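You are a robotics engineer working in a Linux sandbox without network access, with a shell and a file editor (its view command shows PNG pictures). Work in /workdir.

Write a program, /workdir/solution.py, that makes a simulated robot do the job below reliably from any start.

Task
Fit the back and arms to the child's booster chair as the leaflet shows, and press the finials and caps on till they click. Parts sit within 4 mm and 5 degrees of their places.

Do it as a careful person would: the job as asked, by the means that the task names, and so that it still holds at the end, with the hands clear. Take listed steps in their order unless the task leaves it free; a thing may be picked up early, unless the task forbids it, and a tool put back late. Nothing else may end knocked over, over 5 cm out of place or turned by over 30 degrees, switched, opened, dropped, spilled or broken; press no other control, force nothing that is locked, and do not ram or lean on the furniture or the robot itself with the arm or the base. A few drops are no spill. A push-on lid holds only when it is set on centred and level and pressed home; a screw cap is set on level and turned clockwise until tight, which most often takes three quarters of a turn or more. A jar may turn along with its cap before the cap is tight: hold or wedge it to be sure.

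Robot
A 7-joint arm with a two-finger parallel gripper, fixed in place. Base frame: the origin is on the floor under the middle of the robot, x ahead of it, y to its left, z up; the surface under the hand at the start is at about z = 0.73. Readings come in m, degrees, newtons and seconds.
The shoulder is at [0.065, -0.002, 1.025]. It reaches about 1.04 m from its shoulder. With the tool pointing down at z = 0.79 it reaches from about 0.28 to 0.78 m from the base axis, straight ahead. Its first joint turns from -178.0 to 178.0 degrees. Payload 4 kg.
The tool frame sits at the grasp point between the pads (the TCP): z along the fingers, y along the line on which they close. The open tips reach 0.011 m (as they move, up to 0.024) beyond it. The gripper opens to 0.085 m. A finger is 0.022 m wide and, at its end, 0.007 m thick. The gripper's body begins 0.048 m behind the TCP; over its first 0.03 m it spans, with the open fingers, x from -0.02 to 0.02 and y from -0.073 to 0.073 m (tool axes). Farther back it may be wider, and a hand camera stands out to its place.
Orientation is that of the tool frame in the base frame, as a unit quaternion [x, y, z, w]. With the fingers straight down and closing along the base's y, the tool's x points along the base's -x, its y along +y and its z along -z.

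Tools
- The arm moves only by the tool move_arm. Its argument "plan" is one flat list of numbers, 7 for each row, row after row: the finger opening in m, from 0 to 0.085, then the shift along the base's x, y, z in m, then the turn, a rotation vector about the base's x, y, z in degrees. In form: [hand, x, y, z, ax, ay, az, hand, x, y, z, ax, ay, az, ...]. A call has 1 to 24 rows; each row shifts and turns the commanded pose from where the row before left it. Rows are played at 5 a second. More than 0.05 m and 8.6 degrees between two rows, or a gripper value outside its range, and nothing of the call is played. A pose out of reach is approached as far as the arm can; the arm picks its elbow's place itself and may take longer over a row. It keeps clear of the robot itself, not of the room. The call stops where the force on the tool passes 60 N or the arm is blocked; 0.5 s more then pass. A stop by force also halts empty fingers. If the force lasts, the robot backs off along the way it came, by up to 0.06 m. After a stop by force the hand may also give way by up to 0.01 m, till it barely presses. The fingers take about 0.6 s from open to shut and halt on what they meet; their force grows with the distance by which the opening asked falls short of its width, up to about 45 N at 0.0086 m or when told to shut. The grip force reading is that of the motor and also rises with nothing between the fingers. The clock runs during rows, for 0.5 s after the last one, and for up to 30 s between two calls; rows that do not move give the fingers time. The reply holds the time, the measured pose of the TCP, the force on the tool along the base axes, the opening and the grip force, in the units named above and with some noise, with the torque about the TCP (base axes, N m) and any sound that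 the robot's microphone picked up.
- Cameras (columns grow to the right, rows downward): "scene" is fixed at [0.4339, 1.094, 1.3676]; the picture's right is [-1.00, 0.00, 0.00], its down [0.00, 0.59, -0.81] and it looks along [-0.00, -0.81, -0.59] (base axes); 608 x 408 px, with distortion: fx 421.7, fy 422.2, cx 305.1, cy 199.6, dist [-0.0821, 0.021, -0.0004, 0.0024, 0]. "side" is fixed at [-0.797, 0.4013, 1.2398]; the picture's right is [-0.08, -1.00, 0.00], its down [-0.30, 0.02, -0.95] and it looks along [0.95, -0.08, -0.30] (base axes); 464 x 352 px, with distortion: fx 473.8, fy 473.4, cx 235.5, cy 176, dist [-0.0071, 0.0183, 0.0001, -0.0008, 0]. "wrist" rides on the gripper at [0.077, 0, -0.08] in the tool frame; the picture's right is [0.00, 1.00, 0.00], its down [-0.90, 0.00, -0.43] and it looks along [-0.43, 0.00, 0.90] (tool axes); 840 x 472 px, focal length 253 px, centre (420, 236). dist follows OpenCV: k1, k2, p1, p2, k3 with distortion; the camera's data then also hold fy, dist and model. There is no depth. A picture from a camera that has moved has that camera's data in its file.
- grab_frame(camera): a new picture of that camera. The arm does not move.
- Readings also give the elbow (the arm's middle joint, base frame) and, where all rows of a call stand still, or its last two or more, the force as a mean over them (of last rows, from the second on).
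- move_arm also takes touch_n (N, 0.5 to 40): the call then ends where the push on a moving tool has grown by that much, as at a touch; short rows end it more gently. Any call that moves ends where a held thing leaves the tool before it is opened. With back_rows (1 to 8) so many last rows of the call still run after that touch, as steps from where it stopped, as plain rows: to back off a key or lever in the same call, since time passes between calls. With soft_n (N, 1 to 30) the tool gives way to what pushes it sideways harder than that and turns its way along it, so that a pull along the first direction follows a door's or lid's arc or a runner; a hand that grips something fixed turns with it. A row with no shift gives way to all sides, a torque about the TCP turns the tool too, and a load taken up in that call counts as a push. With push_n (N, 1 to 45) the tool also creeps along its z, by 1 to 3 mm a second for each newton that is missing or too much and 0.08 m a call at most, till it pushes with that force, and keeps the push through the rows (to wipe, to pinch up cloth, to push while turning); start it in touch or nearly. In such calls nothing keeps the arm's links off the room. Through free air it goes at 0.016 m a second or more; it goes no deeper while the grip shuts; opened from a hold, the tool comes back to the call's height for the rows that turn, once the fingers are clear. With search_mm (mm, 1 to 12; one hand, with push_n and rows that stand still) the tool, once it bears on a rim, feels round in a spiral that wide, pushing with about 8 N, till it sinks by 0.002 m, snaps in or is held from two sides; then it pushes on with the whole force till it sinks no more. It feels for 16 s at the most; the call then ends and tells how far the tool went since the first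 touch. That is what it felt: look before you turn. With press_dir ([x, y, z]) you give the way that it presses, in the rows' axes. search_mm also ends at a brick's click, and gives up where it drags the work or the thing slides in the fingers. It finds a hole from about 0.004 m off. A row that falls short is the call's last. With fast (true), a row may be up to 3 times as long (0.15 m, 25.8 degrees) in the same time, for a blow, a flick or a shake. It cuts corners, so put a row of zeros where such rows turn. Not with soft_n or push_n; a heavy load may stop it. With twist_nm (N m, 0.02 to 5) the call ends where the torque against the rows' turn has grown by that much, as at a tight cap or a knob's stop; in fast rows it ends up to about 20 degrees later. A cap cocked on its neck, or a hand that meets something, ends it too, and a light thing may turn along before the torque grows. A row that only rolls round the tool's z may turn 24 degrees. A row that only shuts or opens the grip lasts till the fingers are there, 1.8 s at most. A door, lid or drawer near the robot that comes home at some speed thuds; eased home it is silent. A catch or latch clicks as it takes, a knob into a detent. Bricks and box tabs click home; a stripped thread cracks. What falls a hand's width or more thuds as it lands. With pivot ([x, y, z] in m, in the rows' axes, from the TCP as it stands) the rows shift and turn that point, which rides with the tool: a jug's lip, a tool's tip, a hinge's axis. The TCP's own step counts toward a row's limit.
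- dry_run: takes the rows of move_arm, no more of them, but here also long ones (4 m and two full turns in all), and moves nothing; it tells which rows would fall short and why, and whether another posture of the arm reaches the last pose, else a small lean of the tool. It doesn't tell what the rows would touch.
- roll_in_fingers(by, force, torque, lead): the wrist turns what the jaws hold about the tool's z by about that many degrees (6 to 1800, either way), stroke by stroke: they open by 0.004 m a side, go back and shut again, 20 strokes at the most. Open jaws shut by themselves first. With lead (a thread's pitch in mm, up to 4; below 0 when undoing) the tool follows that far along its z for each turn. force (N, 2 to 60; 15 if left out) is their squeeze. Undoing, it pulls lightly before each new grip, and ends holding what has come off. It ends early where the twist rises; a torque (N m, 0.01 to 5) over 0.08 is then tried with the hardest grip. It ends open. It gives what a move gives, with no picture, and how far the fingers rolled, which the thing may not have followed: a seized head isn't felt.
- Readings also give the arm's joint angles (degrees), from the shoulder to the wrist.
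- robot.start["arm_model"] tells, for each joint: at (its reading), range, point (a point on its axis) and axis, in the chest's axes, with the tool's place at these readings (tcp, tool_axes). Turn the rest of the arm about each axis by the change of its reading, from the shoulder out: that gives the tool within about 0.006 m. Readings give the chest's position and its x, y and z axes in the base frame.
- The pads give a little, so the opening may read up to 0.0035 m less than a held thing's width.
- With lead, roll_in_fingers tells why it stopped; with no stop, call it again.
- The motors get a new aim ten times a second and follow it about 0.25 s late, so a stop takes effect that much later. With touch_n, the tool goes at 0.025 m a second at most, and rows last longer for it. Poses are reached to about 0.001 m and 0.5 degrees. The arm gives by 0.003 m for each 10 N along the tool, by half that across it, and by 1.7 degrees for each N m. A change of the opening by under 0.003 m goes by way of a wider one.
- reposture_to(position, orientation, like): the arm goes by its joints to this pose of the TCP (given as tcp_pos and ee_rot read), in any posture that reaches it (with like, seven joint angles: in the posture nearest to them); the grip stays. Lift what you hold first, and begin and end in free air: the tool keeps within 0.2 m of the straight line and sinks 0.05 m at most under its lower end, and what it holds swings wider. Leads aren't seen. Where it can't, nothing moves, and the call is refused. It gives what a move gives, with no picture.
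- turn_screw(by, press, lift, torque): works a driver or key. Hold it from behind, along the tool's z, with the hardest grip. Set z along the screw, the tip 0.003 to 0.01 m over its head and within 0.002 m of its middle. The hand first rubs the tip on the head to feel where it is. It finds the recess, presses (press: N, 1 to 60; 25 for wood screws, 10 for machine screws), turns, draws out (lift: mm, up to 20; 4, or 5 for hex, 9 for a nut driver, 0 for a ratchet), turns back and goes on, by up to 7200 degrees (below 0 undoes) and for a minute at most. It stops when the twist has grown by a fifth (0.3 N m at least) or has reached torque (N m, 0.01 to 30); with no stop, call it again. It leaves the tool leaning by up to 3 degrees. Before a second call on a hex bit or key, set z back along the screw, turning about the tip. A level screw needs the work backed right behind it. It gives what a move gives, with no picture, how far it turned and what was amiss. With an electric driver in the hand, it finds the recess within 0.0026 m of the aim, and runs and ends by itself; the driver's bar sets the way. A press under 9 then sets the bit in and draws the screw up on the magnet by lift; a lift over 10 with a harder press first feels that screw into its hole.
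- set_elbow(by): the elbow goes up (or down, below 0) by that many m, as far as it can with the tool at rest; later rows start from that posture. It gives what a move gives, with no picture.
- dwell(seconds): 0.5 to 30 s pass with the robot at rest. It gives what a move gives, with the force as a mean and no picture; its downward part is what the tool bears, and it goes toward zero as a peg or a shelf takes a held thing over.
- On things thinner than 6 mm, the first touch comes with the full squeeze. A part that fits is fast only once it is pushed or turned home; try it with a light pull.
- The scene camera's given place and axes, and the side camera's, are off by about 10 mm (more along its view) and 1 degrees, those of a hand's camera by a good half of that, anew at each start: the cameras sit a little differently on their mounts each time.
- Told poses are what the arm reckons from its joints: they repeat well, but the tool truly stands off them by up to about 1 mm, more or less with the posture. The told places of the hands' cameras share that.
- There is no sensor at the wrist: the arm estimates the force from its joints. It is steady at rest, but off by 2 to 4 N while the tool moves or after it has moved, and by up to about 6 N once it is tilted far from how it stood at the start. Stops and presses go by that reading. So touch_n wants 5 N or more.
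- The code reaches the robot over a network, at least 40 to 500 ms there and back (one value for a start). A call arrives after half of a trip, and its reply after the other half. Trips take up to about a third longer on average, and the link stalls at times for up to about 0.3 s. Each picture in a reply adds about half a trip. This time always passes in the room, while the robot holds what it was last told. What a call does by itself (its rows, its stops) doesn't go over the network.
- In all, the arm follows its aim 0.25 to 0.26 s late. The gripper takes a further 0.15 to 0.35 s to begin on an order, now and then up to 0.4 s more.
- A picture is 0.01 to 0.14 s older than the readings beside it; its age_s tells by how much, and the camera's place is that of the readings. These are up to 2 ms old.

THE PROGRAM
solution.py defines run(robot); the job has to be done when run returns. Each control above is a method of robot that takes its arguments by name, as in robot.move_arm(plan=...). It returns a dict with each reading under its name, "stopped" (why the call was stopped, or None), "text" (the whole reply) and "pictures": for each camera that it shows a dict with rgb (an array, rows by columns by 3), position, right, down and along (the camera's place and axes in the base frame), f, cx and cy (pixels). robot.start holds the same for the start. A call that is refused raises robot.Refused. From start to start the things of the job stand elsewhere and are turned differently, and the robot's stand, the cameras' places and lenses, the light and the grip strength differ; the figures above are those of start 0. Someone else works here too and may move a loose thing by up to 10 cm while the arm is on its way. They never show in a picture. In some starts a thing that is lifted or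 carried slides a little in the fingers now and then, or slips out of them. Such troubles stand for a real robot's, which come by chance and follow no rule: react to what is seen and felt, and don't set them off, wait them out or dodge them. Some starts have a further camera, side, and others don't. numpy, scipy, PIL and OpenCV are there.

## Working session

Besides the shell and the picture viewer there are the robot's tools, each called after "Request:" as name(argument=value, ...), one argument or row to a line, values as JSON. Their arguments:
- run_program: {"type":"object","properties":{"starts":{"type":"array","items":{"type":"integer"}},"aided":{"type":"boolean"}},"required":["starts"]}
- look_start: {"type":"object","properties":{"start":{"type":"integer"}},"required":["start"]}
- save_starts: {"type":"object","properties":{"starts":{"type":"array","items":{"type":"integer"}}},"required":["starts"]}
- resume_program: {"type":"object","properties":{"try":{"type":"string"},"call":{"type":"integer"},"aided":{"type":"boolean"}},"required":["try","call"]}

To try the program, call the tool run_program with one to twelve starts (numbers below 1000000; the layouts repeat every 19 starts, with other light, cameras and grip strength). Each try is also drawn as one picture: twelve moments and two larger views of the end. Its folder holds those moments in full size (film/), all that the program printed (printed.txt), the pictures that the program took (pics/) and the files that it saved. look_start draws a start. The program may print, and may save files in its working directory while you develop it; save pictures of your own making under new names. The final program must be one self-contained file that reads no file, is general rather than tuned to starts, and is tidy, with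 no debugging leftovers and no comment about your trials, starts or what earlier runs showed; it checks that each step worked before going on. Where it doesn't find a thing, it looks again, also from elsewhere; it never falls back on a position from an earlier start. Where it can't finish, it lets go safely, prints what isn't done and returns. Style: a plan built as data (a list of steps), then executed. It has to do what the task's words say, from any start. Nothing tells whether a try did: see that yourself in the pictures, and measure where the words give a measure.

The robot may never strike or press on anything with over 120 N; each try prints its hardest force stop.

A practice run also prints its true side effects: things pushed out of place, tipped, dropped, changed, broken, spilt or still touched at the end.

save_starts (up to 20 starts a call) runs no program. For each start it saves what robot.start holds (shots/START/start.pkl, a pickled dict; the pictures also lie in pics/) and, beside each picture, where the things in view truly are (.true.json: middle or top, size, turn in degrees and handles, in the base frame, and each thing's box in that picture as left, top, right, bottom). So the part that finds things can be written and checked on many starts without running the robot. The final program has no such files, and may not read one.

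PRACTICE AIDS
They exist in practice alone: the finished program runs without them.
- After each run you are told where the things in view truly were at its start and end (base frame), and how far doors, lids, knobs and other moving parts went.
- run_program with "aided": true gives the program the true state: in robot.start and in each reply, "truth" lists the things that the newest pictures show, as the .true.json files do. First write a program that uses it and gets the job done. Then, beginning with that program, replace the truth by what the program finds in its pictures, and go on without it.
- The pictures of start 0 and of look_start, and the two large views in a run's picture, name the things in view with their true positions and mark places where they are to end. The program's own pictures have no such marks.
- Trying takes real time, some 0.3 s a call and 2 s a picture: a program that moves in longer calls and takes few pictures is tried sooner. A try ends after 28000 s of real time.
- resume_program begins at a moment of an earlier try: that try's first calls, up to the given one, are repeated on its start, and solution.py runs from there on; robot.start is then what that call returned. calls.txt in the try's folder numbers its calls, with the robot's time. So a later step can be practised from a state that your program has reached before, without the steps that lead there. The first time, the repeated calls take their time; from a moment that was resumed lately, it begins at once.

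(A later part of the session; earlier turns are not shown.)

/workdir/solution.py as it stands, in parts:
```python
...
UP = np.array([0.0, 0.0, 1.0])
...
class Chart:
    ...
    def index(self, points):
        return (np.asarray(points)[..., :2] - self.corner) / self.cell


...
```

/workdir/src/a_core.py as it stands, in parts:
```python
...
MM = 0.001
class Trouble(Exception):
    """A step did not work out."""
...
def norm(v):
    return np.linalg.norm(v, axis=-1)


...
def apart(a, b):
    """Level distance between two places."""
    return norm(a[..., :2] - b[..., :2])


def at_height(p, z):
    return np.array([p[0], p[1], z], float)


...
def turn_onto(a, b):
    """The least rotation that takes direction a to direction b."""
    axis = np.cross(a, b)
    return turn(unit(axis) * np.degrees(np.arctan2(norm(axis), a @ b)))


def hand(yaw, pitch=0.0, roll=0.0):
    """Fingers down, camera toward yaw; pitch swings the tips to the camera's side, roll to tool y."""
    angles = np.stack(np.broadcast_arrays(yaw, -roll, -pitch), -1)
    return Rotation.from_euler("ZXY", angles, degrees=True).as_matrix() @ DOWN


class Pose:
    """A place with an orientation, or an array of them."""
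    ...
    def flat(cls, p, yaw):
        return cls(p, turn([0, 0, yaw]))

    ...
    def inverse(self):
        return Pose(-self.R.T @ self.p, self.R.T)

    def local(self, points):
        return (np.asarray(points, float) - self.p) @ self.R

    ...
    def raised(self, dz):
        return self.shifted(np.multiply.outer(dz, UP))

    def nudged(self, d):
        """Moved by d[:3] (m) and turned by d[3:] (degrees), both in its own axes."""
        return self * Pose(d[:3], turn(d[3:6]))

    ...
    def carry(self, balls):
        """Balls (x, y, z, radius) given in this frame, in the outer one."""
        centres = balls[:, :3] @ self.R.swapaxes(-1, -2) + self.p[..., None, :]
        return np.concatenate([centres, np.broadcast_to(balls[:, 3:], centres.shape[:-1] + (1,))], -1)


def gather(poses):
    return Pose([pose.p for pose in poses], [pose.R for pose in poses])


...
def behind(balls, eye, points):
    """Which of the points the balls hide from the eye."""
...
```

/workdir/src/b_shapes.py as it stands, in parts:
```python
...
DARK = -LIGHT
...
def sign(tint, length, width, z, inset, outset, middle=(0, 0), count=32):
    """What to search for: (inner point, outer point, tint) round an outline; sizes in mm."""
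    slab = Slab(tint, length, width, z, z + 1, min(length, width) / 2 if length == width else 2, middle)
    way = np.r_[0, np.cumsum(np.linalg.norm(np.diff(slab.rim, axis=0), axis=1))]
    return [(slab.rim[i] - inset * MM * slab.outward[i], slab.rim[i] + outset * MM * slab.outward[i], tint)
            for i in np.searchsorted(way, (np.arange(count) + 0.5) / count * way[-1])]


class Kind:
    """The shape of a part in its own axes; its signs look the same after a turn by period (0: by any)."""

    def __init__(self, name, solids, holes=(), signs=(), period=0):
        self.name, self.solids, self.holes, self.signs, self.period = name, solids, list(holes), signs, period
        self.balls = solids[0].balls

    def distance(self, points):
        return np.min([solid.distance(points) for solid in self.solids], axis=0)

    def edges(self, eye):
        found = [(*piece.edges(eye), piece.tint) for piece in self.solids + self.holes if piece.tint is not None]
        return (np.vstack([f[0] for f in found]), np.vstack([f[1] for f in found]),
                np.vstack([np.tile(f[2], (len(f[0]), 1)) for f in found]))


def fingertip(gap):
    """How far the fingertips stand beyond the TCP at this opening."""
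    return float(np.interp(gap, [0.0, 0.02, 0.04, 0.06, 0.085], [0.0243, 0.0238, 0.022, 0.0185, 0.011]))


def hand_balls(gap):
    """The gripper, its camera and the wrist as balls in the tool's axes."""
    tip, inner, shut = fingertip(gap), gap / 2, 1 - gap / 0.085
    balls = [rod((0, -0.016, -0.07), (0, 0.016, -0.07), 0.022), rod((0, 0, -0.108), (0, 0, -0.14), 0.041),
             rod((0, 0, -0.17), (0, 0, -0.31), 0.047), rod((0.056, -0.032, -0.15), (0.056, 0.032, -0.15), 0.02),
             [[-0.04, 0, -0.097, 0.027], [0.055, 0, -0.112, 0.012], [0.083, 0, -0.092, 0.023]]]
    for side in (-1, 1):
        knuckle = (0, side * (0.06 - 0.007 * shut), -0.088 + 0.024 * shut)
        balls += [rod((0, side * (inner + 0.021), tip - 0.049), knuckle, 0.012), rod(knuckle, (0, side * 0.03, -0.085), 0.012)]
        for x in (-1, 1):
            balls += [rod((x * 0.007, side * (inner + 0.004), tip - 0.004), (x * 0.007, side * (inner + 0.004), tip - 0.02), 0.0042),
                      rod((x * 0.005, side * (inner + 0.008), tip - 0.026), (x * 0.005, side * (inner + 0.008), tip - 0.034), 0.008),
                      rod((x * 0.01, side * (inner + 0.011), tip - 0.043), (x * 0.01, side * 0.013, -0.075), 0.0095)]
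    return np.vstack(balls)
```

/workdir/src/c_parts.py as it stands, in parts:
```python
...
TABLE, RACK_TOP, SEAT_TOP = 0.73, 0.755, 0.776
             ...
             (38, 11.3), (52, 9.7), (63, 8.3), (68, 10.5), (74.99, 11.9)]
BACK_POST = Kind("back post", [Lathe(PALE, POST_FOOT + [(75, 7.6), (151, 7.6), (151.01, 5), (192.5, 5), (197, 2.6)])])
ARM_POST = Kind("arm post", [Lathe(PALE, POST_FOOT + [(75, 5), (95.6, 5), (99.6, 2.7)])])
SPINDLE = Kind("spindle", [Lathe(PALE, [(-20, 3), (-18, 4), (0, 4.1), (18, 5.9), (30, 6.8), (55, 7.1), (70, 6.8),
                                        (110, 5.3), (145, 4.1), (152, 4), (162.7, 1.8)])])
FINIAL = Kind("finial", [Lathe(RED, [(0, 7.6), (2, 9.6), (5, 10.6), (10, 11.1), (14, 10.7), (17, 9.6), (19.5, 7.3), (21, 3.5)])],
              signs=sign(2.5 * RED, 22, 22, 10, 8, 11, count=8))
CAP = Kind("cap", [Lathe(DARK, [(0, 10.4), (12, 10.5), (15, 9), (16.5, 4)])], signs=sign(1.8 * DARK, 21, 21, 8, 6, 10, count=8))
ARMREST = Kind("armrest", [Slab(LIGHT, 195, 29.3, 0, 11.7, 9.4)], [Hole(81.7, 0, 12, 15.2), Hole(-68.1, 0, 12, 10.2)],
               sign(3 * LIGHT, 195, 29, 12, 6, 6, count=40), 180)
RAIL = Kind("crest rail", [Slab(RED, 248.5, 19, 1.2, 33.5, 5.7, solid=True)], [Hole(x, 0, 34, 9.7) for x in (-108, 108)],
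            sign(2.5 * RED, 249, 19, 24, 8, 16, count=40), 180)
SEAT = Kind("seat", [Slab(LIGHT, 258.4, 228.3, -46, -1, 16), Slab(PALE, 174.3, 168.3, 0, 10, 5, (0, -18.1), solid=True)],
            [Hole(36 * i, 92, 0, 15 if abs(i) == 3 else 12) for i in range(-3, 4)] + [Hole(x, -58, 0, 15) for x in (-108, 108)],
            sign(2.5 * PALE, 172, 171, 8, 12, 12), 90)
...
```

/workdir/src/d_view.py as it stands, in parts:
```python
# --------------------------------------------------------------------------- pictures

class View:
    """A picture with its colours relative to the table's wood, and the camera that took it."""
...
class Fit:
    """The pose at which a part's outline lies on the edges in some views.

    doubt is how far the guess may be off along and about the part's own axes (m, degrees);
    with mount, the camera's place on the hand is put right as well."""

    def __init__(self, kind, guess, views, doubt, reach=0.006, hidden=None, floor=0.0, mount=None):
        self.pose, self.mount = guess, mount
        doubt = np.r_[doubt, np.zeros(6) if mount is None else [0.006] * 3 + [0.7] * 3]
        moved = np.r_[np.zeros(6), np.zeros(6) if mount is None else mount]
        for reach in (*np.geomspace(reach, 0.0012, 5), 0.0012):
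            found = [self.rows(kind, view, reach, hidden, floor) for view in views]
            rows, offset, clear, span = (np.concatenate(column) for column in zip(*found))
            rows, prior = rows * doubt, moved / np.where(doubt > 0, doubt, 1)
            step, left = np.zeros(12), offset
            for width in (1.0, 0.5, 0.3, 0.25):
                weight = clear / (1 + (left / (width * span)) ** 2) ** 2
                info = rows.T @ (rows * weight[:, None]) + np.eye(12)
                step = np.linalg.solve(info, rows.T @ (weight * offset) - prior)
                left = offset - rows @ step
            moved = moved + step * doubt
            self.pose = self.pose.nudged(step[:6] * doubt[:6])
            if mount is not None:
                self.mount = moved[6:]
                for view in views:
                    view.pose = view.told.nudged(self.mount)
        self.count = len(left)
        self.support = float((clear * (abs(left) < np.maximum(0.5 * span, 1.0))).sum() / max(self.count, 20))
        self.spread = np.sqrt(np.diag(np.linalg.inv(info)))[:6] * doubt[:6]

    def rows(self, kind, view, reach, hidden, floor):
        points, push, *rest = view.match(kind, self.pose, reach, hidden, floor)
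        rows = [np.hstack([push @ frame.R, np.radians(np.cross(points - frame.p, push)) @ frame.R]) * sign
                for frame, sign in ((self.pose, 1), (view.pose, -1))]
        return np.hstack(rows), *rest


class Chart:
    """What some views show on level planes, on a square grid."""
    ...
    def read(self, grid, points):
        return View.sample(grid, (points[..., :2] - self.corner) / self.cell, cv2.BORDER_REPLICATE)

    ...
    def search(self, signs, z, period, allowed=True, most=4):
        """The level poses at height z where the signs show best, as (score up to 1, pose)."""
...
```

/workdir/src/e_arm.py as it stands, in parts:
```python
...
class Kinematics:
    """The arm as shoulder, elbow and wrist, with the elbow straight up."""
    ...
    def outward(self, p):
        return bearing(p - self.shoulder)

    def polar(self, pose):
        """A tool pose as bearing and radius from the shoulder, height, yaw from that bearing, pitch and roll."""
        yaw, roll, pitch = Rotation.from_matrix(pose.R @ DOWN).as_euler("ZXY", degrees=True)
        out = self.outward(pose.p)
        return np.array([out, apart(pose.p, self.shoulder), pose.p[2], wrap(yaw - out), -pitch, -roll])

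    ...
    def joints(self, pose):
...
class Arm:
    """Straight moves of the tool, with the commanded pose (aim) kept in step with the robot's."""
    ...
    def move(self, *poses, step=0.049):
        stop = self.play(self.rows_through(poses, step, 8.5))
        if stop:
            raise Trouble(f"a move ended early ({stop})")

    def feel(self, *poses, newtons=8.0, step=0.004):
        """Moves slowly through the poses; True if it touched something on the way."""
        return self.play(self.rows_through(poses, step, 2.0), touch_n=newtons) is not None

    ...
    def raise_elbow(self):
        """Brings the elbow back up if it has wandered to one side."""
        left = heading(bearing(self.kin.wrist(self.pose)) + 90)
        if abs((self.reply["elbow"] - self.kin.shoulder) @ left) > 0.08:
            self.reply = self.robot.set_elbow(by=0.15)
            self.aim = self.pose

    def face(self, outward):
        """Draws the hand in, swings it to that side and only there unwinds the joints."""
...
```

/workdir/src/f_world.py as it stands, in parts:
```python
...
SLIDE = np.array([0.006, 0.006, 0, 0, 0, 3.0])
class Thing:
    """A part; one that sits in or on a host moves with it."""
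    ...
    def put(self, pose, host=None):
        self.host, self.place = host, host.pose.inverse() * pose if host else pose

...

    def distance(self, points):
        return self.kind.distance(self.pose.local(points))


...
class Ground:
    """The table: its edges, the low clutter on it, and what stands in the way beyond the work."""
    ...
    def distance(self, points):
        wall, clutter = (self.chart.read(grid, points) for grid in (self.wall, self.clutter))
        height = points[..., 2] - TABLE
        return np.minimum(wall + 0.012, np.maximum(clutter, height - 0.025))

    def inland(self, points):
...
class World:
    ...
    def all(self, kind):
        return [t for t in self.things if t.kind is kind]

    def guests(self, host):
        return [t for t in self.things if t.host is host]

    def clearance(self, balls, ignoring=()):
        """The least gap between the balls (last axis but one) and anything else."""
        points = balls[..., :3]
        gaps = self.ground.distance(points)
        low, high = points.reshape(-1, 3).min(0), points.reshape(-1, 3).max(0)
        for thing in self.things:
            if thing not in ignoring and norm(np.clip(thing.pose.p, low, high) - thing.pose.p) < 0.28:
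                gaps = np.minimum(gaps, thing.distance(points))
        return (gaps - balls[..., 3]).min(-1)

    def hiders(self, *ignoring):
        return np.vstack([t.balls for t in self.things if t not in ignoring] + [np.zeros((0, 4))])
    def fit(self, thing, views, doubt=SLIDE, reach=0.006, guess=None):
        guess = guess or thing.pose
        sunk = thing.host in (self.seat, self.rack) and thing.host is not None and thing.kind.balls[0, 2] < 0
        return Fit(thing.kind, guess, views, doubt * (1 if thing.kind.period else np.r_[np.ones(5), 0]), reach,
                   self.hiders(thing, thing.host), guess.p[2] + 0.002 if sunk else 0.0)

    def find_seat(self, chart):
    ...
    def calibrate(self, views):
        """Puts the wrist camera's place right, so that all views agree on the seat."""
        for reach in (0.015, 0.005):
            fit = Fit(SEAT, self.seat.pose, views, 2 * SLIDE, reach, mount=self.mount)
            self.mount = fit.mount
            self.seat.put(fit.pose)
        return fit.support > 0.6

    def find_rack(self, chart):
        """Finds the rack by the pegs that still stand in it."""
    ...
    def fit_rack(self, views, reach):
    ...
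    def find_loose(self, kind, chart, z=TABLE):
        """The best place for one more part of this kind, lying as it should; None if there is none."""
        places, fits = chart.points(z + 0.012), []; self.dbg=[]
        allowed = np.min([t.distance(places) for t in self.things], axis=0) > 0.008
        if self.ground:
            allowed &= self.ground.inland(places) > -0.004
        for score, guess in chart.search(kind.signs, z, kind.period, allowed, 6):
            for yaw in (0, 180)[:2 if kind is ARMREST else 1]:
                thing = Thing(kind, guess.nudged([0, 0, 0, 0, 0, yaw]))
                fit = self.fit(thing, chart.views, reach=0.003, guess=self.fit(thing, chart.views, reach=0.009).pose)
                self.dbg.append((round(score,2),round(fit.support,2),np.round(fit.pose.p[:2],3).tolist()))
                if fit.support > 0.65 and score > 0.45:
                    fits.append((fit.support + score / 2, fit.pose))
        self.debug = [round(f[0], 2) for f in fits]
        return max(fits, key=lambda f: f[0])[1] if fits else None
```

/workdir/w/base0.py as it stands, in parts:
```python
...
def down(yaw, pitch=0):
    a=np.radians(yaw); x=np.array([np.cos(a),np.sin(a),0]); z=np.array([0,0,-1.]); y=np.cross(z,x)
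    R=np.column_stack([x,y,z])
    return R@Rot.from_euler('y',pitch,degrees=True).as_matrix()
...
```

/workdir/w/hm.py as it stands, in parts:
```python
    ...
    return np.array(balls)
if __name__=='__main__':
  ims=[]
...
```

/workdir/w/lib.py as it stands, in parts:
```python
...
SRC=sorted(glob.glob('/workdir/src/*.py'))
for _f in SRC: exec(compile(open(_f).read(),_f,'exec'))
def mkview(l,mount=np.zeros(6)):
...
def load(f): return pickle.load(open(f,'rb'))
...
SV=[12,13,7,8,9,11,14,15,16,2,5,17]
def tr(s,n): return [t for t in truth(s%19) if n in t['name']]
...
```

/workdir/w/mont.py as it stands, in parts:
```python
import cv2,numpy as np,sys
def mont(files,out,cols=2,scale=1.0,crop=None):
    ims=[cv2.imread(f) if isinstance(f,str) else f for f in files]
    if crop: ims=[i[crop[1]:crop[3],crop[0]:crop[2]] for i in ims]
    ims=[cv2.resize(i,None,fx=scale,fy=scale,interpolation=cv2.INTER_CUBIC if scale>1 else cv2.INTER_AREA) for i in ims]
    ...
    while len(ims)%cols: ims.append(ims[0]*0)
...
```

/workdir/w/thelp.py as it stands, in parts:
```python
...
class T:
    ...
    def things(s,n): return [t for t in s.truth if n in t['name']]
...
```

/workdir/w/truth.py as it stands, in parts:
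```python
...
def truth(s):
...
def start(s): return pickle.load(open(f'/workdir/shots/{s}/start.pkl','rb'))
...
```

```bash
cd /workdir
python3 - <<'E'
p='src/b_shapes.py'; s=open(p).read()
s=s.replace('''    """The shape of a part in its own axes; its signs look the same after a turn by period (0: by any)."""

    def __init__(self, name, solids, holes=(), signs=(), period=0):
        self.name, self.solids, self.holes, self.signs, self.period = name, solids, list(holes), signs, period
        self.balls = solids[0].balls
''','''    """The shape of a part in its own axes; its signs look the same after a turn by period (0: by any).

    stages are the heights over its place (mm) at which it is lined up on its way down."""

    def __init__(self, name, solids, holes=(), signs=(), period=0, grip=None, stages=()):
        self.name, self.solids, self.holes, self.signs, self.period = name, solids, list(holes), signs, period
        self.balls, self.grip, self.stages = solids[0].balls, grip, np.array(stages) * MM
''')
s=s.replace('''def hand_balls(gap):''','''class Grip:
    """Ways to take a part (grasps: the tool in the part's axes), and the spins that leave the part alike.

    The pads meet it at this height, bite short of the fingertips; sizes in mm."""

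    def __init__(self, width, height, bite, places=(0,), yaws=(0,), spins=range(0, 360, 15)):
        self.width, self.opening = width * MM, (width + 18) * MM
        self.spins = gather([Pose.flat((0, 0, 0), spin) for spin in spins])
        x, yaw, pitch = (v.ravel() for v in np.meshgrid(places, yaws, (0, 10, -10, 20, -20, 30)))
        R = hand(yaw, pitch)
        points = np.column_stack([x, 0 * x, 0 * x + height]) * MM
        self.grasps = Pose(points - (fingertip(self.width) - bite * MM) * R[..., 2], R)
        self.costs = (pitch / 20) ** 2 + ((x - places[0]) / 50) ** 2


def hand_balls(gap):''')
open(p,'w').write(s)

p='src/c_parts.py'; s=open(p).read()
s=s.replace('''(192.5, 5), (197, 2.6)])])''','''(192.5, 5), (197, 2.6)])],
                 grip=Grip(15, 141, 10), stages=(40, 23.5))''')
s=s.replace('''(99.6, 2.7)])])''','''(99.6, 2.7)])],
                grip=Grip(10, 87, 8), stages=(40, 23.5))''')
s=s.replace('''(162.7, 1.8)])])''','''(162.7, 1.8)])],
               grip=Grip(9.2, 136, 10), stages=(40, 23.5))''')
s=s.replace('''8, 11, count=8))''','''8, 11, count=8), grip=Grip(22, 10, 7), stages=(28, 15))''')
s=s.replace('''(16.5, 4)])], signs=sign(1.8 * DARK, 21, 21, 8, 6, 10, count=8))''','''(16.5, 4)])],
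           signs=sign(1.8 * DARK, 21, 21, 8, 6, 10, count=8), grip=Grip(21, 9, 6), stages=(28, 16))''')
s=s.replace('''6, 6, count=40), 180)''','''6, 6, count=40), 180,
               Grip(30, 6, 4, (5, 20, -12, -30, -50), (0, 180), (0,)), stages=(138, 126, 85, 29))''')
s=s.replace('''8, 16, count=40), 180)''','''8, 16, count=40), 180,
            Grip(20, 22, 10, (0, 25, -25, -50), spins=(0, 180)), stages=(62, 50, 16))''')
open(p,'w').write(s)

p='src/d_view.py'; s=open(p).read()
s=s.replace('''    doubt is how far the guess may be off along and about the part's own axes (m, degrees);
    with mount, the camera's place on the hand is put right as well."""

    def __init__(self, kind, guess, views, doubt, reach=0.006, hidden=None, floor=0.0, mount=None):
        self.pose, self.mount = guess, mount
''','''    doubt is how far the guess may be off along and about the axes of frame (m, degrees), by default
    the part's own; with mount, the camera's place on the hand is put right as well."""

    def __init__(self, kind, guess, views, doubt, reach=0.006, hidden=None, floor=0.0, mount=None, frame=None):
        self.pose, self.frame, self.mount = guess, frame or guess, mount
        place = self.frame.inverse() * guess
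''')
s=s.replace('''            self.pose = self.pose.nudged(step[:6] * doubt[:6])
''','''            self.frame = self.frame.nudged(step[:6] * doubt[:6])
            self.pose = self.frame * place
''')
s=s.replace('''((self.pose, 1), (view.pose, -1))''','''((self.frame, 1), (view.pose, -1))''')
open(p,'w').write(s)

p='src/f_world.py'; s=open(p).read()
s=s.replace("; self.dbg=[]","").replace("                self.dbg.append((round(score,2),round(fit.support,2),np.round(fit.pose.p[:2],3).tolist()))\n","").replace("        self.debug = [round(f[0], 2) for f in fits]\n","")
s=s.replace('''        return np.minimum(wall + 0.012, np.maximum(clutter, height - 0.025))
''','''        return np.min([wall + 0.012, height, np.maximum(clutter, height - 0.025)], axis=0)
''')
s=s.replace('''        points = balls[..., :3]
        gaps = self.ground.distance(points)
        low, high = points.reshape(-1, 3).min(0), points.reshape(-1, 3).max(0)
        for thing in self.things:
            if thing not in ignoring and norm(np.clip(thing.pose.p, low, high) - thing.pose.p) < 0.28:
                gaps = np.minimum(gaps, thing.distance(points))
        return (gaps - balls[..., 3]).min(-1)
''','''        points = balls[..., :3]
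        gaps = self.ground.distance(points)
        for thing in self.things:
            if thing not in ignoring:
                low, high = thing.bounds(0.09)
                near = ((points > low) & (points < high)).all(-1)
                gaps[near] = np.minimum(gaps[near], thing.distance(points[near]))
        return np.minimum((gaps - balls[..., 3]).min(-1), 0.04)
''')
s=s.replace('''    def distance(self, points):
        return self.kind.distance(self.pose.local(points))
''','''    def bounds(self, margin=0.0):
        balls = self.balls
        return (balls[:, :3] - balls[:, 3:]).min(0) - margin, (balls[:, :3] + balls[:, 3:]).max(0) + margin

    def distance(self, points):
        return self.kind.distance(self.pose.local(points))
''')
s=s.replace('''        return Fit(thing.kind, guess, views, doubt * (1 if thing.kind.period else np.r_[np.ones(5), 0]), reach,
                   self.hiders(thing, thing.host), guess.p[2] + 0.002 if sunk else 0.0)
''','''        return Fit(thing.kind, guess, views, doubt * (1 if thing.kind.period else np.r_[np.ones(5), 0]), reach,
                   self.hiders(thing, thing.host), guess.p[2] + 0.002 if sunk else 0.0)
''')
open(p,'w').write(s.rstrip()+"\n\n\n")
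E
cat > src/g_plan.py <<'E'
# --------------------------------------------------------------------------- choosing grasps and ways

TIP_GAP = 0.002
DETOURS = np.array([(reach * np.sin(a), reach * np.cos(a), rise) for rise in (0, 0.025, 0.06, 0.1, 0.15, 0.21)
                    for reach, count in ((0, 1), (0.05, 8), (0.12, 8)) for a in np.arange(count) * np.pi / 4])


class Choice:
    """A way to move a thing: the tool at the pick and where the thing lands."""

    def __init__(self, cost, thing, pick=None, target=None):
        self.cost, self.thing, self.target = cost, thing, target
        self.grasp = thing.pose.inverse() * pick if pick else None


class Planner:
    def __init__(self, world, kin):
        self.world, self.kin = world, kin

    def strain(self, poses, rise):
        """How awkward these tool poses are for the arm, also when raised; infinite if out of reach."""
        slack = np.minimum(self.kin.slack(poses), self.kin.slack(poses.raised(rise)))
        return np.where(slack > 0, 3 * (1 - np.minimum(slack, 1)) ** 2 + (self.kin.joints(poses)[6] / 130) ** 2, np.inf)

    def cost(self, poses, opening, rise, ignoring=()):
        """The strain, and how tight it is for the open hand on its way down to these poses."""
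        cost, body = self.strain(poses, rise), hand_balls(opening)
        body, fine = body[body[:, 2] < fingertip(opening) - 0.01], np.isfinite(cost)
        if fine.any():
            gaps = np.min([self.world.clearance(poses[fine].raised(dz).carry(body), ignoring) for dz in (0, 0.02, 0.045)], 0)
            cost[fine] += np.where(gaps > 0.002, (np.maximum(0.01 - gaps, 0) / 0.003) ** 2, np.inf)
        return cost

    def picks(self, thing):
        """For each kind of grasp the best tool pose at the thing as it lies, and its cost."""
        grip = thing.kind.grip
        poses = thing.pose * grip.spins[None] * grip.grasps[:, None]
        tips = np.array([[x, y, fingertip(grip.width), 0] for x in (-0.011, 0.011) for y in np.array([-1, 1]) * grip.opening / 2])
        poses = poses.raised(np.maximum(TABLE + TIP_GAP - poses.carry(tips)[..., 2].min(-1), 0))
        costs = self.cost(poses, grip.opening, 0.05)
        best = np.arange(len(costs)), costs.argmin(1)
        return poses[best], costs[best] + grip.costs

    def places(self, thing, grasps, target, rise):
        """The costs of setting the thing down at the target, for each grasp and spin."""
        grip, foot = thing.kind.grip, target(thing.kind.balls[:8, :3])
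        poses = target * grip.spins[None] * grasps[:, None]
        costs = self.cost(poses, grip.opening, rise, [thing])
        hiders = self.world.hiders(thing, self.world.seat) + [0, 0, 0, 0.002]
        for at in zip(*np.nonzero(costs < 10)):
            costs[at] += 4 * behind(hiders, poses[at](CAMERA), foot + 0.022 * UP).mean()
        return costs

    def choose(self, thing, target, rise):
        picks, costs = self.picks(thing)
        picks, costs = picks[costs < np.inf], costs[costs < np.inf]
        if not len(costs):
            return Choice(np.inf, thing)
        costs = costs[:, None] + self.places(thing, thing.pose.inverse() * picks, target, rise)
        grasp, spin = np.unravel_index(costs.argmin(), costs.shape)
        return Choice(costs.min(), thing, picks[grasp], target * thing.kind.grip.spins[spin])

    def route(self, start, goal, body, ignoring=()):
        """The quickest clear way by up to two detour points, as rows that are shorter where it is tight."""
        kin, ends, legs = self.kin, (start, goal), {}
        gaps = self.world.clearance(gather(ends).carry(body), ignoring)
        least = min(0.0, *kin.slack(gather(ends))) - 0.01

        def room(polars):
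            """The clearance at these poses, below zero where it is less than is wanted there."""
            poses = kin.pose(polars)
            wanted = np.minimum(0.016, np.min([gap - 0.002 + 0.15 * norm(poses.p - end.p) for gap, end in zip(gaps, ends)], 0))
            clear = self.world.clearance(poses.carry(body), ignoring)
            return np.where((clear >= wanted) & (kin.slack(poses) > least), np.maximum(clear, 0), -1)

        def rows_needed(a, b):
            d, radius = b - a, (a[..., 1] + b[..., 1]) / 2
            shift = np.sqrt((np.radians(d[..., 0]) * radius) ** 2 + d[..., 1] ** 2 + d[..., 2] ** 2)
            return np.maximum(shift / 0.046, np.hypot(d[..., 0] + d[..., 3], norm(d[..., 4:])) / 8.0)

        def leg(a, b):
            key = (*a, *b)
            if key not in legs:
                rows = rows_needed(a, b)
                polars = np.linspace(a, b, int(4 * rows) + 2)
                clear = room(polars[::4]) if rows > 2 else np.zeros(1)
                clear = room(polars) if clear.min() >= 0 else clear
                pace = np.cumsum(np.r_[0, np.maximum(1, 0.025 / np.maximum(clear[1:], 0.006))]) * rows / (len(polars) - 1)
                share = np.interp(np.linspace(0, pace[-1], int(pace[-1]) + 2), pace, np.linspace(0, 1, len(pace)))
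                legs[key] = list(kin.pose(a + np.outer(share[1:], b - a))) if clear.min() >= 0 else None
            return legs[key]

        first, last = kin.polar(start), kin.polar(goal)
        vias = [end + np.pad(DETOURS * [np.degrees(1 / end[1]), 1, 1], ((0, 0), (0, 3))) for end in (first, last)]
        a, b = (v[(room(v) >= 0) | ~DETOURS.any(1)] for v in vias)
        corner = [np.where(rows > 0, rows + 1.5, 0) for rows in (rows_needed(first, a), rows_needed(b, last))]
        total = corner[0][:, None] + rows_needed(a[:, None], b[None]) + corner[1]
        for i, j in zip(*np.unravel_index(np.argsort(total, axis=None), total.shape)):
            if leg(first, a[i]) and leg(b[j], last) and leg(a[i], b[j]):
                stops = [first] + [a[i]] * bool(i) + [b[j]] * bool(j) + [last]
                return [pose for pair in zip(stops, stops[1:]) for pose in leg(*pair) + leg(*pair)[-1:]][:-1]
            if len(legs) > 900:
                break
        raise Trouble("there is no clear way")


E
cat > src/h_job.py <<'E'
# --------------------------------------------------------------------------- the work

IN_FINGERS = np.array([0.002, 0.0006, 0.002, 1.2, 2.5, 1.0])
SETTLED = np.array([0.004, 0.004, 0.0007, 0.15, 0.15, 2.0])
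LEANING = np.array([0.0003, 0.0003, 0.0005, 1.0, 1.0, 0])


class Fitter:
    def __init__(self, robot):
        self.robot, self.arm, self.world = robot, Arm(robot), World()
        self.kin, self.planner = self.arm.kin, Planner(self.world, self.arm.kin)
        self.fitted = {}

    @property
    def held(self):
        return next(iter(self.world.guests(self.arm)), None)

    def look(self):
        return View(self.arm.picture(), self.world.mount, self.arm.pose, self.arm.gap)

    def travel(self, goal, opening=None):
        arm, held = self.arm, self.held
        arm.raise_elbow()
        arm.opening = arm.opening if opening is None else opening
        body = [hand_balls(arm.gap), held.place.carry(held.kind.balls) if held else hand_balls(arm.opening)]
        arm.move(*self.planner.route(arm.aim, goal, np.vstack(body), [held]))

    # ---- finding things

    def survey(self):
        """Finds the seat, the table round it and all the parts."""
        arm, world, kin = self.arm, self.world, self.kin
        views = [View(picture, *((world.mount, arm.pose, arm.gap) if name == "wrist" else ()))
                 for name, picture in self.robot.start["pictures"].items()]
        found = []
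        for view in views:
            chart = Chart([view], kin.shoulder, 0.95, 0.008)
            found += chart.search(SEAT.signs, SEAT_TOP, SEAT.period, abs(apart(chart.xy, kin.shoulder) - 0.65) < 0.3, 1)
        seat = max(found, key=lambda f: f[0])[1].p
        out, radius = kin.outward(seat), min(apart(seat, kin.shoulder) - 0.03, 0.61)
        arm.face(out)
        views = []
        for opening, *polar in [(0.085, out, 0.45, 1.08, 0, 25, 0), (0.0, out + 22, 0.55, 1.08, 0, 30, 0),
                                (0.0, out - 17, 0.55, 1.08, 0, 30, 0), (0.0, out, radius, 1.01, -80, 0, 0)]:
            arm.opening = opening
            arm.move(kin.pose(polar))
            views.append(self.look())
        if not (world.find_seat(Chart(views[:1], seat, 0.2, 0.005)) and world.calibrate(views)):
            raise Trouble("the seat was not found")
        if not world.find_rack(Chart(views, world.seat.pose.p, 0.52, 0.004)):
            raise Trouble("the rack was not found")
        world.ground = Ground(views, world.things, kin.shoulder)
        self.travel(kin.pose([out, radius + 0.03, 0.91, 80, 0, 0]), 0.085)
        views.append(self.look())
        world.calibrate(views)
        world.fit_rack(views, 0.004)
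        chart = Chart(views, world.seat.pose.p, 0.52, 0.004)
        for kind in (RAIL, ARMREST, ARMREST, FINIAL, FINIAL, CAP, CAP):
            pose = world.find_loose(kind, chart)
            if pose:
                world.things.append(Thing(kind, pose))
        world.ground = Ground(views, world.things, kin.shoulder)

    def check_seat(self, view):
        """Puts the seat's place right; gives its pose as this view has it."""
        seat = self.world.seat
        fit = self.world.fit(seat, [view], SETTLED, 0.005)
        if fit.support < 0.4:
            raise Trouble("the seat is not where it was")
        seat.put(Pose.flat(at_height(fit.pose.p, SEAT_TOP), fit.pose.yaw))
        return fit.pose

    # ---- taking and setting down

    def take(self, choice):
        arm, world, thing = self.arm, self.world, choice.thing
        grip = thing.kind.grip
        pick = thing.pose * choice.grasp
        over = thing.bounds()[1][2] + 0.012 + fingertip(grip.opening) - pick.p[2]
        self.travel(pick.raised(max(over, 0.04)), grip.opening)
        view = self.look()
        if thing.host is world.rack:
            world.fit_rack([view], 0.004)
        fit = world.fit(thing, [view], LEANING if thing.host else SLIDE)
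        if fit.support < 0.45:
            raise Trouble(f"the {thing.kind.name} is not where it was")
        thing.put(fit.pose, thing.host)
        pick = fit.pose * choice.grasp
        if arm.feel(pick.raised(max(over, 0.04) - 0.004), pick, step=0.005):
            raise Trouble(f"the hand met something on its way to the {thing.kind.name}")
        arm.grip(0.0)
        if abs(arm.gap - grip.width) > 0.0035:
            raise Trouble(f"the {thing.kind.name} is not between the fingers")
        thing.put(thing.pose, arm)
        arm.move(arm.aim.raised(0.04), step=0.014)

    def tool_for(self, pose):
        """The tool pose that brings the held part to this pose; a round one may keep its spin."""
        held = self.held
        now = self.arm.aim * held.place
        R = pose.R if held.kind.period else turn_onto(now.R[:, 2], pose.R[:, 2]) @ now.R
        return Pose(pose.p, R) * held.place.inverse()

    def check_held(self, view, floor):
        held = self.held
        pads = self.arm.pose.nudged([0, 0, 0.014, 0, 0, 0])
        fit = Fit(held.kind, held.pose, [view], IN_FINGERS, 0.007, self.world.hiders(held), floor, frame=pads)
        if fit.support > 0.35:
            held.put(fit.pose, self.arm)
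        return fit

    def lower(self, place):
        """Brings the held part down into its place on the seat, lining it up stage by stage."""
        arm, held = self.arm, self.held
        stages, stage, misses = held.kind.stages, 0, 0
        while True:
            view = self.look()
            target = self.check_seat(view) * place
            self.check_held(view, target.p[2] + 0.002)
            next_lift = stages[stage + 1] if stage + 1 < len(stages) else -0.004
            over = self.tool_for(target.raised(stages[stage]))
            touched = arm.feel(over, over, self.tool_for(target.raised(next_lift)))
            lift = held.pose.p[2] - target.p[2]
            if lift < 0.004:
                return
            if touched:
                misses += 1
                if misses > 5:
                    raise Trouble(f"the {held.kind.name} does not go into its place")
                arm.move(arm.aim.raised(0.004))
            else:
                stage += 1

    def let_go(self, host):
        arm, held = self.arm, self.held
        held.put(held.pose, host)
        arm.grip(held.kind.grip.opening)
        arm.move(arm.aim.raised(max(held.bounds()[1][2] + 0.008 + fingertip(arm.opening) - arm.aim.p[2], 0.03)), step=0.02)

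    def fit(self, kind, *place):
        """Fetches a part of this kind and fits it to the seat at x, y, z (mm) and yaw."""
        world, seat = self.world, self.world.seat
        place = Pose.flat(np.array(place[:3]) * MM, place[3])
        spare = [thing for thing in world.all(kind) if thing not in self.fitted.values()]
        choice = min((self.planner.choose(thing, seat.pose * place, kind.stages[0]) for thing in spare), key=lambda c: c.cost)
        if choice.cost == np.inf:
            raise Trouble(f"no way to bring the {kind.name} to its place")
        self.take(choice)
        thing = choice.thing
        self.travel(choice.target.raised(kind.stages[0]) * thing.place.inverse())
        self.lower(seat.pose.inverse() * choice.target)
        self.press(thing)
        self.let_go(seat)
        self.fitted[kind, *place.p] = thing
        self.verify(thing, place)

    def press(self, thing):
        self.arm.feel(self.arm.aim.raised(-0.01), newtons=15.0, step=0.002)

    def verify(self, thing, place):
        view = self.look()
        target = self.check_seat(view) * place
        thing.put(Pose(target.p, thing.pose.R if thing.kind.period else target.R), self.world.seat)
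        fit = self.world.fit(thing, [view], np.array([0.002, 0.002, 0.003, 2, 2, 2]), 0.004)
        return fit


PLAN = ([(Fitter.survey,)]
        + [(Fitter.fit, BACK_POST, x, 92, 0, 0) for x in (-108, 108)]
        + [(Fitter.fit, ARM_POST, x, -58, 0, 0) for x in (-108, 108)]
        + [(Fitter.fit, ARMREST, x, 10.2, 75, 90) for x in (-108, 108)]
        + [(Fitter.fit, SPINDLE, x, 92, 0, 0) for x in (0, -36, 36, -72, 72)]
        + [(Fitter.fit, RAIL, 0, 92, 151, 0)]
        + [(Fitter.fit, FINIAL, x, 92, 185, 0) for x in (-108, 108)]
        + [(Fitter.fit, CAP, x, -58, 87, 0) for x in (-108, 108)])


def run(robot):
    fitter = Fitter(robot)
    for action, *arguments in PLAN:
        action(fitter, *arguments)
E
sed -i 's/^def fingertip(gap):/CAMERA = np.array([0.077, 0.0, -0.08])\n\n\ndef fingertip(gap):/' src/b_shapes.py
cat > w/kin_t.py <<'E'
# offline planner test from truth layouts
from lib import *
def world_from(s):
    V,st=survey(s); K=Kinematics(st); W=World(); vs=[V[k] for k in 'BCDGA']
    c=tr(s,'seat')[0]['centre']
    W.find_seat(Chart(vs[:1],c,0.2,0.005)); W.calibrate(vs)
    ch=Chart(vs,W.seat.pose.p,0.52,0.004); W.find_rack(ch); W.ground=Ground(vs,W.things,K.shoulder)
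    for kind in (RAIL,ARMREST,ARMREST,FINIAL,FINIAL,CAP,CAP):
        p=W.find_loose(kind,ch)
        if p: W.things.append(Thing(kind,p))
    W.ground=Ground(vs,W.things,K.shoulder)
    return W,K
if __name__=='__main__':
  for s in map(int,sys.argv[1:]):
    W,K=world_from(s); P=Planner(W,K); done=[]; now=K.pose([K.outward(W.seat.pose.p),.55,.95,80,0,0])
    for act,*a in PLAN[1:]:
        kind=a[0]; place=Pose.flat(np.array(a[1:4])*MM,a[4]); t0=time.time()
        c=min((P.choose(t,W.seat.pose*place,kind.stages[0]) for t in W.all(kind) if t not in done),key=lambda c:c.cost)
        t1=time.time()
        if c.cost==np.inf: print(kind.name,'NO'); c.thing.put(W.seat.pose*place,W.seat); done.append(c.thing); continue
        th=c.thing; pick=th.pose*c.grasp; pl=c.target*c.grasp; g=kind.grip
        over=max(th.bounds()[1][2]+0.012+fingertip(g.opening)-pick.p[2],.04)
        r1=P.route(now,pick.raised(over),hand_balls(g.opening)); t2=time.time()
        r2=P.route(pick.raised(.04),pl.raised(kind.stages[0]),np.vstack([hand_balls(g.width),c.grasp.inverse().carry(kind.balls)]),[th]); t3=time.time()
        print(f"{kind.name:10s} {c.cost:.1f}",np.round(K.polar(pick),2),np.round(K.polar(pl),2),len(r1),len(r2),f"zmax {max(p.p[2] for p in r2):.2f} t {t1-t0:.1f} {t2-t1:.1f} {t3-t2:.1f}")
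        th.put(c.target,W.seat); done.append(th); now=pl.raised(max(th.bounds()[1][2]+.008+.024-pl.p[2],.03))
E
cd w; sed -i 's/^for _f in SRC: exec/import numpy as np; np.set_printoptions(suppress=True,linewidth=170)\nfor _f in SRC: exec/' lib.py; python3 kin_t.py 9 14
```

```text
back post  1.1 [29.58  0.61  0.91  0.15 20.   -0.  ] [57.77  0.63  0.93  4.06 20.   -0.  ] 15 10 zmax 0.97 t 0.1 0.0 0.0
back post  1.1 [25.31  0.62  0.91  4.42 20.   -0.  ] [38.24  0.63  0.93 -6.41 20.   -0.  ] 11 6 zmax 0.97 t 0.1 0.1 0.0
arm post   0.0 [16.73  0.44  0.86 -2.   -0.   -0.  ] [61.14  0.49  0.88  0.69 -0.   -0.  ] 11 14 zmax 0.98 t 0.1 0.2 0.4
arm post   0.0 [22.48  0.42  0.86  7.25 -0.   -0.  ] [35.52  0.48  0.88 -3.69 -0.   -0.  ] 9 5 zmax 0.92 t 0.1 0.1 0.0
armrest    0.9 [ 75.27   0.6    0.76 -31.89  10.     0.  ] [ 60.2    0.52   0.88 -13.37  10.    -0.  ] 13 9 zmax 1.02 t 0.0 0.2 0.1
armrest    4.2 [ 65.32   0.65   0.76 -28.77  20.    -0.  ] [35.79  0.5   0.88 11.04 20.   -0.  ] 8 17 zmax 1.08 t 0.0 0.1 1.3
spindle    0.0 [19.49  0.49  0.91 -4.76 -0.   -0.  ] [48.03  0.62  0.93 -1.2  -0.   -0.  ] 8 13 zmax 1.10 t 0.3 0.0 0.8
spindle    0.2 [21.78  0.53  0.91 -7.05 -0.   -0.  ] [51.32  0.63  0.93 55.51 -0.   -0.  ] 9 22 zmax 1.16 t 0.2 0.1 1.3
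spindle    0.2 [26.68  0.52  0.91  3.05 -0.   -0.  ] [ 44.73   0.63   0.93 -57.9   -0.    -0.  ] 13 13 zmax 1.12 t 0.2 0.1 0.7
spindle    0.4 [23.7   0.58  0.91 -8.97 -0.   -0.  ] [ 54.59   0.63   0.93 -82.76  -0.    -0.  ] 8 16 zmax 1.07 t 0.1 0.1 0.5
spindle    0.4 [28.25  0.56  0.91  1.47 -0.   -0.  ] [41.44  0.63  0.93 80.39 -0.   -0.  ] 12 23 zmax 1.07 t 0.1 0.1 0.7
crest rail NO
finial     0.1 [82.34  0.46  0.76 -7.34 -0.   -0.  ] [57.8   0.64  0.99  4.03 -0.   -0.  ] 16 11 zmax 1.02 t 0.1 0.3 0.0Traceback (most recent call last):
  File "/workdir/w/kin_t.py", line 23, in <module>
    r1=P.route(now,pick.raised(over),hand_balls(g.opening)); t2=time.time()
  File "/workdir/src/g_plan.py", line 104, in route
    raise Trouble("there is no clear way")
lib.Trouble: there is no clear way
```

```bash
cd /workdir; sed -i 's/Grip(15, 141, 10)/Grip(15, 145, 10)/' src/c_parts.py; cd w
cat > mkworlds.py <<'E'
from kin_t import *
import lib
D={}
for s in SV:
    W,K=world_from(s); W.ground.chart.views=None; W.ground.chart.layers={}; D[s]=(W,K)
pickle.dump({s:dict(K=K.__dict__,ground=(W.ground.wall,W.ground.edge,W.ground.clutter,W.ground.chart.corner),things=[(t.kind.name,t.pose.p,t.pose.R,t.host is not None) for t in W.things]) for s,(W,K) in D.items()},open('worlds.pkl','wb'))
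E
python3 mkworlds.py
cat >> lib.py <<'E'
def world_of(s):
    d=load('/workdir/w/worlds.pkl')[s]; K=Kinematics(start(s)); W=World(); kinds={k.name:k for k in globals().values() if isinstance(k,Kind)}
    for n,p,R,h in d['things']:
        t=Thing(kinds[n],Pose(p,R),W.rack if h else None); W.things.append(t)
        if n=='seat': W.seat=t
        if n=='rack': W.rack=t
    W.pegs=W.guests(W.rack)
    G=W.ground=Ground.__new__(Ground); G.wall,G.edge,G.clutter,c=d['ground']; G.chart=Chart([],c+0.7,0.7,0.004)
    return W,K
E
cat > t3.py <<'E'
from lib import *
for s in SV:
    W,K=world_of(s); P=Planner(W,K); r=W.all(RAIL)[0]
    W.things=[t for t in W.things if t.host is None]
    ends=r.pose([[-.125,0,0],[0,0,0],[.125,0,0]])
    pk,c=P.picks(r); b=c.argmin()
    print(s,'wall',np.round(W.ground.chart.read(W.ground.wall,ends),3),'r',np.round(apart(ends,K.shoulder),2),'rack',np.round(W.rack.distance(ends),3),'best %.1f'%c.min(),np.round(K.polar(pk[b]),2),np.isfinite(c).sum())
E
python3 t3.py
```

```text
12 wall [0.103 0.091 0.078] r [0.56 0.68 0.8 ] rack [0.029 0.044 0.101] best 0.1 [21.69  0.68  0.77 17.17 -0.   -0.  ] 24
13 wall [0.036 0.052 0.068] r [0.62 0.72 0.82] rack [0.117 0.102 0.176] best inf [15.03  0.72  0.77 36.86 -0.   -0.  ] 0
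7 wall [0.046 0.058 0.071] r [0.76 0.64 0.52] rack [0.11  0.062 0.063] best 1.3 [-23.69   0.59   0.77  17.31  10.    -0.  ] 17
8 wall [0.108 0.084 0.059] r [0.48 0.6  0.73] rack [0.031 0.058 0.085] best 0.1 [23.52  0.6   0.77  9.65 -0.   -0.  ] 19
9 wall [0.059 0.05  0.04 ] r [0.57 0.69 0.8 ] rack [0.069 0.077 0.157] best inf [18.57  0.69  0.77 22.41 -0.   -0.  ] 0
11 wall [0.186 0.303 0.42 ] r [0.78 0.73 0.71] rack [0.128 0.134 0.226] best 2.4 [ 51.01   0.73   0.76 104.29 -20.    -0.  ] 17
14 wall [0.063 0.067 0.07 ] r [0.5  0.6  0.71] rack [0.106 0.076 0.053] best 0.1 [16.53  0.6   0.77 29.92 -0.   -0.  ] 24
15 wall [0.065 0.069 0.073] r [0.52 0.63 0.75] rack [0.092 0.083 0.076] best 0.1 [22.23  0.63  0.77 24.38 -0.   -0.  ] 24
16 wall [0.088 0.08  0.072] r [0.56 0.66 0.77] rack [0.058 0.068 0.081] best 0.1 [10.4   0.66  0.77 31.13 -0.   -0.  ] 24
2 wall [0.054 0.085 0.117] r [0.51 0.61 0.72] rack [0.107 0.078 0.061] best 0.1 [28.71  0.61  0.77 30.68 -0.   -0.  ] 23
5 wall [0.107 0.087 0.067] r [0.61 0.73 0.86] rack [0.037 0.064 0.127] best 0.3 [31.53  0.73  0.77  4.44 10.   -0.  ] 12
17 wall [0.065 0.07  0.074] r [0.46 0.57 0.68] rack [0.077 0.062 0.059] best 0.1 [-23.55   0.57   0.77  25.81  -0.    -0.  ] 22
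```

```bash
cd /workdir
python3 - <<'E'
p='src/b_shapes.py'; s=open(p).read()
a=s.index('class Grip:'); b=s.index('def hand_balls')
s=s[:a]+'''class Grip:
    """Ways to take a part, as the tool in the part's axes, and the spins that leave the part alike.

    The pads meet it at this height, bite short of the fingertips (mm). A grasp may be rolled to one
    side; the part then turns flat to the pads, which gives the hold."""

    def __init__(self, width, height, bite, places=(0,), yaws=(0,), roll=0, spins=range(0, 360, 15)):
        self.width, self.opening = width * MM, (width + 18) * MM
        self.spins = gather([Pose.flat((0, 0, 0), spin) for spin in spins])
        x, yaw, pitch, side = (v.ravel() for v in np.meshgrid(places, yaws, (0, 10, -10, 20, -20, 30), (0, 1, -1)[:3 if roll else 1]))
        points, depth = np.column_stack([x, 0 * x, 0 * x + height]) * MM, fingertip(self.width) - bite * MM
        self.grasps, self.holds = (Pose(points - depth * R[..., 2], R) for R in (hand(yaw, pitch, side * roll), hand(yaw, pitch)))
        self.costs = (pitch / 20) ** 2 + ((x - places[0]) / 50) ** 2 + 2 * side ** 2


'''+s[b:]
open(p,'w').write(s)
p='src/c_parts.py'; s=open(p).read()
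s=s.replace("(0, 180), (0,)), stages","(0, 180), 7, (0,)), stages").replace("(0, 25, -25, -50), spins","(0, 25, -25, -50), roll=14, spins")
open(p,'w').write(s)
p='src/g_plan.py'; s=open(p).read()
a=s.index('class Choice:'); b=s.index('class Planner')
s=s[:a]+'''# A way to move a thing: the tool in its axes before and after the fingers shut, and where it lands.
Choice = namedtuple("Choice", "cost thing grasp hold target", defaults=[None] * 3)


'''+s[b:]
a=s.index('    def picks('); b=s.index('    def places(')
s=s[:a]+'''    def picks(self, thing):
        """The cost, grasp and hold of each way to take the thing as it lies."""
        grip = thing.kind.grip
        poses, holds = (thing.pose * grip.spins[None] * ways[:, None] for ways in (grip.grasps, grip.holds))
        tips = np.array([[x, y, fingertip(grip.width), 0] for x in (-0.011, 0.011) for y in np.array([-1, 1]) * grip.opening / 2])
        lift = np.maximum(TABLE + TIP_GAP - poses.carry(tips)[..., 2].min(-1), 0)
        costs = self.cost(poses.raised(lift), grip.opening, 0.05) + grip.costs[:, None]
        ways = np.nonzero(costs.min(1) < np.inf)[0]
        best = ways, costs[ways].argmin(1)
        return costs[best], *(thing.pose.inverse() * tool.raised(lift)[best] for tool in (poses, holds))

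'''+s[b:]
a=s.index('    def choose('); b=s.index('    def route(')
s=s[:a]+'''    def choose(self, thing, target, rise):
        costs, grasps, holds = self.picks(thing)
        if not len(costs):
            return Choice(np.inf, thing)
        costs = costs[:, None] + self.places(thing, holds, target, rise)
        way, spin = np.unravel_index(costs.argmin(), costs.shape)
        return Choice(costs.min(), thing, grasps[way], holds[way], target * thing.kind.grip.spins[spin])

'''+s[b:]
s=s.replace("def places(self, thing, grasps,","def places(self, thing, holds,").replace("grip.spins[None] * grasps[:, None]","grip.spins[None] * holds[:, None]").replace("for each grasp and spin","for each hold and spin")
open(p,'w').write(s)
p='src/a_core.py'; s=open(p).read()
s="from collections import namedtuple\n\n"+s
open(p,'w').write(s)
p='src/h_job.py'; s=open(p).read()
s=s.replace("        thing.put(thing.pose, arm)\n","        thing.put(arm.pose * choice.hold.inverse(), arm)\n")
open(p,'w').write(s)
E
cd w; sed -i 's/W,K=world_from(s); P/W,K=world_of(s); P/; s/pl=c.target\*c.grasp/pl=c.target*c.hold/; s/c.grasp.inverse().carry/c.hold.inverse().carry/' kin_t.py;  python3 kin_t.py 9 14
```

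```text
back post  0.0 [ 25.34   0.63   0.91 -25.61  -0.    -0.  ] [57.8   0.64  0.93  4.03 -0.   -0.  ] 19 12 zmax 0.98 t 0.1 0.0 0.1
back post  0.0 [29.58  0.61  0.91  0.15 -0.   -0.  ] [38.19  0.63  0.93 -6.36 -0.   -0.  ] 10 5 zmax 0.97 t 0.1 0.1 0.0
arm post   0.0 [16.73  0.44  0.86 -2.   -0.   -0.  ] [61.14  0.49  0.88  0.69 -0.   -0.  ] 11 14 zmax 0.98 t 0.1 0.3 0.5
arm post   0.0 [22.48  0.42  0.86  7.25 -0.   -0.  ] [35.52  0.48  0.88 -3.69 -0.   -0.  ] 9 5 zmax 0.92 t 0.1 0.1 0.0
armrest    0.9 [ 75.27   0.6    0.76 -31.89  10.     0.  ] [ 60.2    0.52   0.88 -13.37  10.    -0.  ] 13 9 zmax 1.02 t 0.1 0.2 0.1
armrest    2.8 [ 64.53   0.67   0.76 -27.98  10.     7.  ] [36.28  0.52  0.88 10.55 10.   -0.  ] 8 17 zmax 1.08 t 0.1 0.1 1.6
spindle    0.0 [19.49  0.49  0.91 -4.76 -0.   -0.  ] [48.03  0.62  0.93 -1.2  -0.   -0.  ] 7 13 zmax 1.10 t 0.4 0.1 1.0
spindle    0.2 [21.78  0.53  0.91 -7.05 -0.   -0.  ] [51.32  0.63  0.93 55.51 -0.   -0.  ] 9 22 zmax 1.16 t 0.3 0.1 1.5
spindle    0.2 [26.68  0.52  0.91  3.05 -0.   -0.  ] [ 44.73   0.63   0.93 -57.9   -0.    -0.  ] 13 13 zmax 1.12 t 0.2 0.1 0.8
spindle    0.4 [23.7   0.58  0.91 -8.97 -0.   -0.  ] [ 54.59   0.63   0.93 -82.76  -0.    -0.  ] 8 16 zmax 1.07 t 0.1 0.1 0.6
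spindle    0.4 [28.25  0.56  0.91  1.47 -0.   -0.  ] [41.44  0.63  0.93 80.39 -0.   -0.  ] 12 23 zmax 1.07 t 0.1 0.2 1.1
crest rail 4.1 [18.83  0.69  0.77 22.16 -0.   14.  ] [48.03  0.62  0.96 88.8  -0.   -0.  ] 15 16 zmax 1.08 t 0.0 0.3 0.2
finial     0.1 [82.34  0.46  0.76 -7.34 -0.   -0.  ] [57.8   0.64  0.99  4.03 -0.   -0.  ] 12 11 zmax 1.02 t 0.1 0.1 0.1Traceback (most recent call last):
  File "/workdir/w/kin_t.py", line 23, in <module>
    r1=P.route(now,pick.raised(over),hand_balls(g.opening)); t2=time.time()
  File "/workdir/src/g_plan.py", line 100, in route
    raise Trouble("there is no clear way")
lib.Trouble: there is no clear way
```

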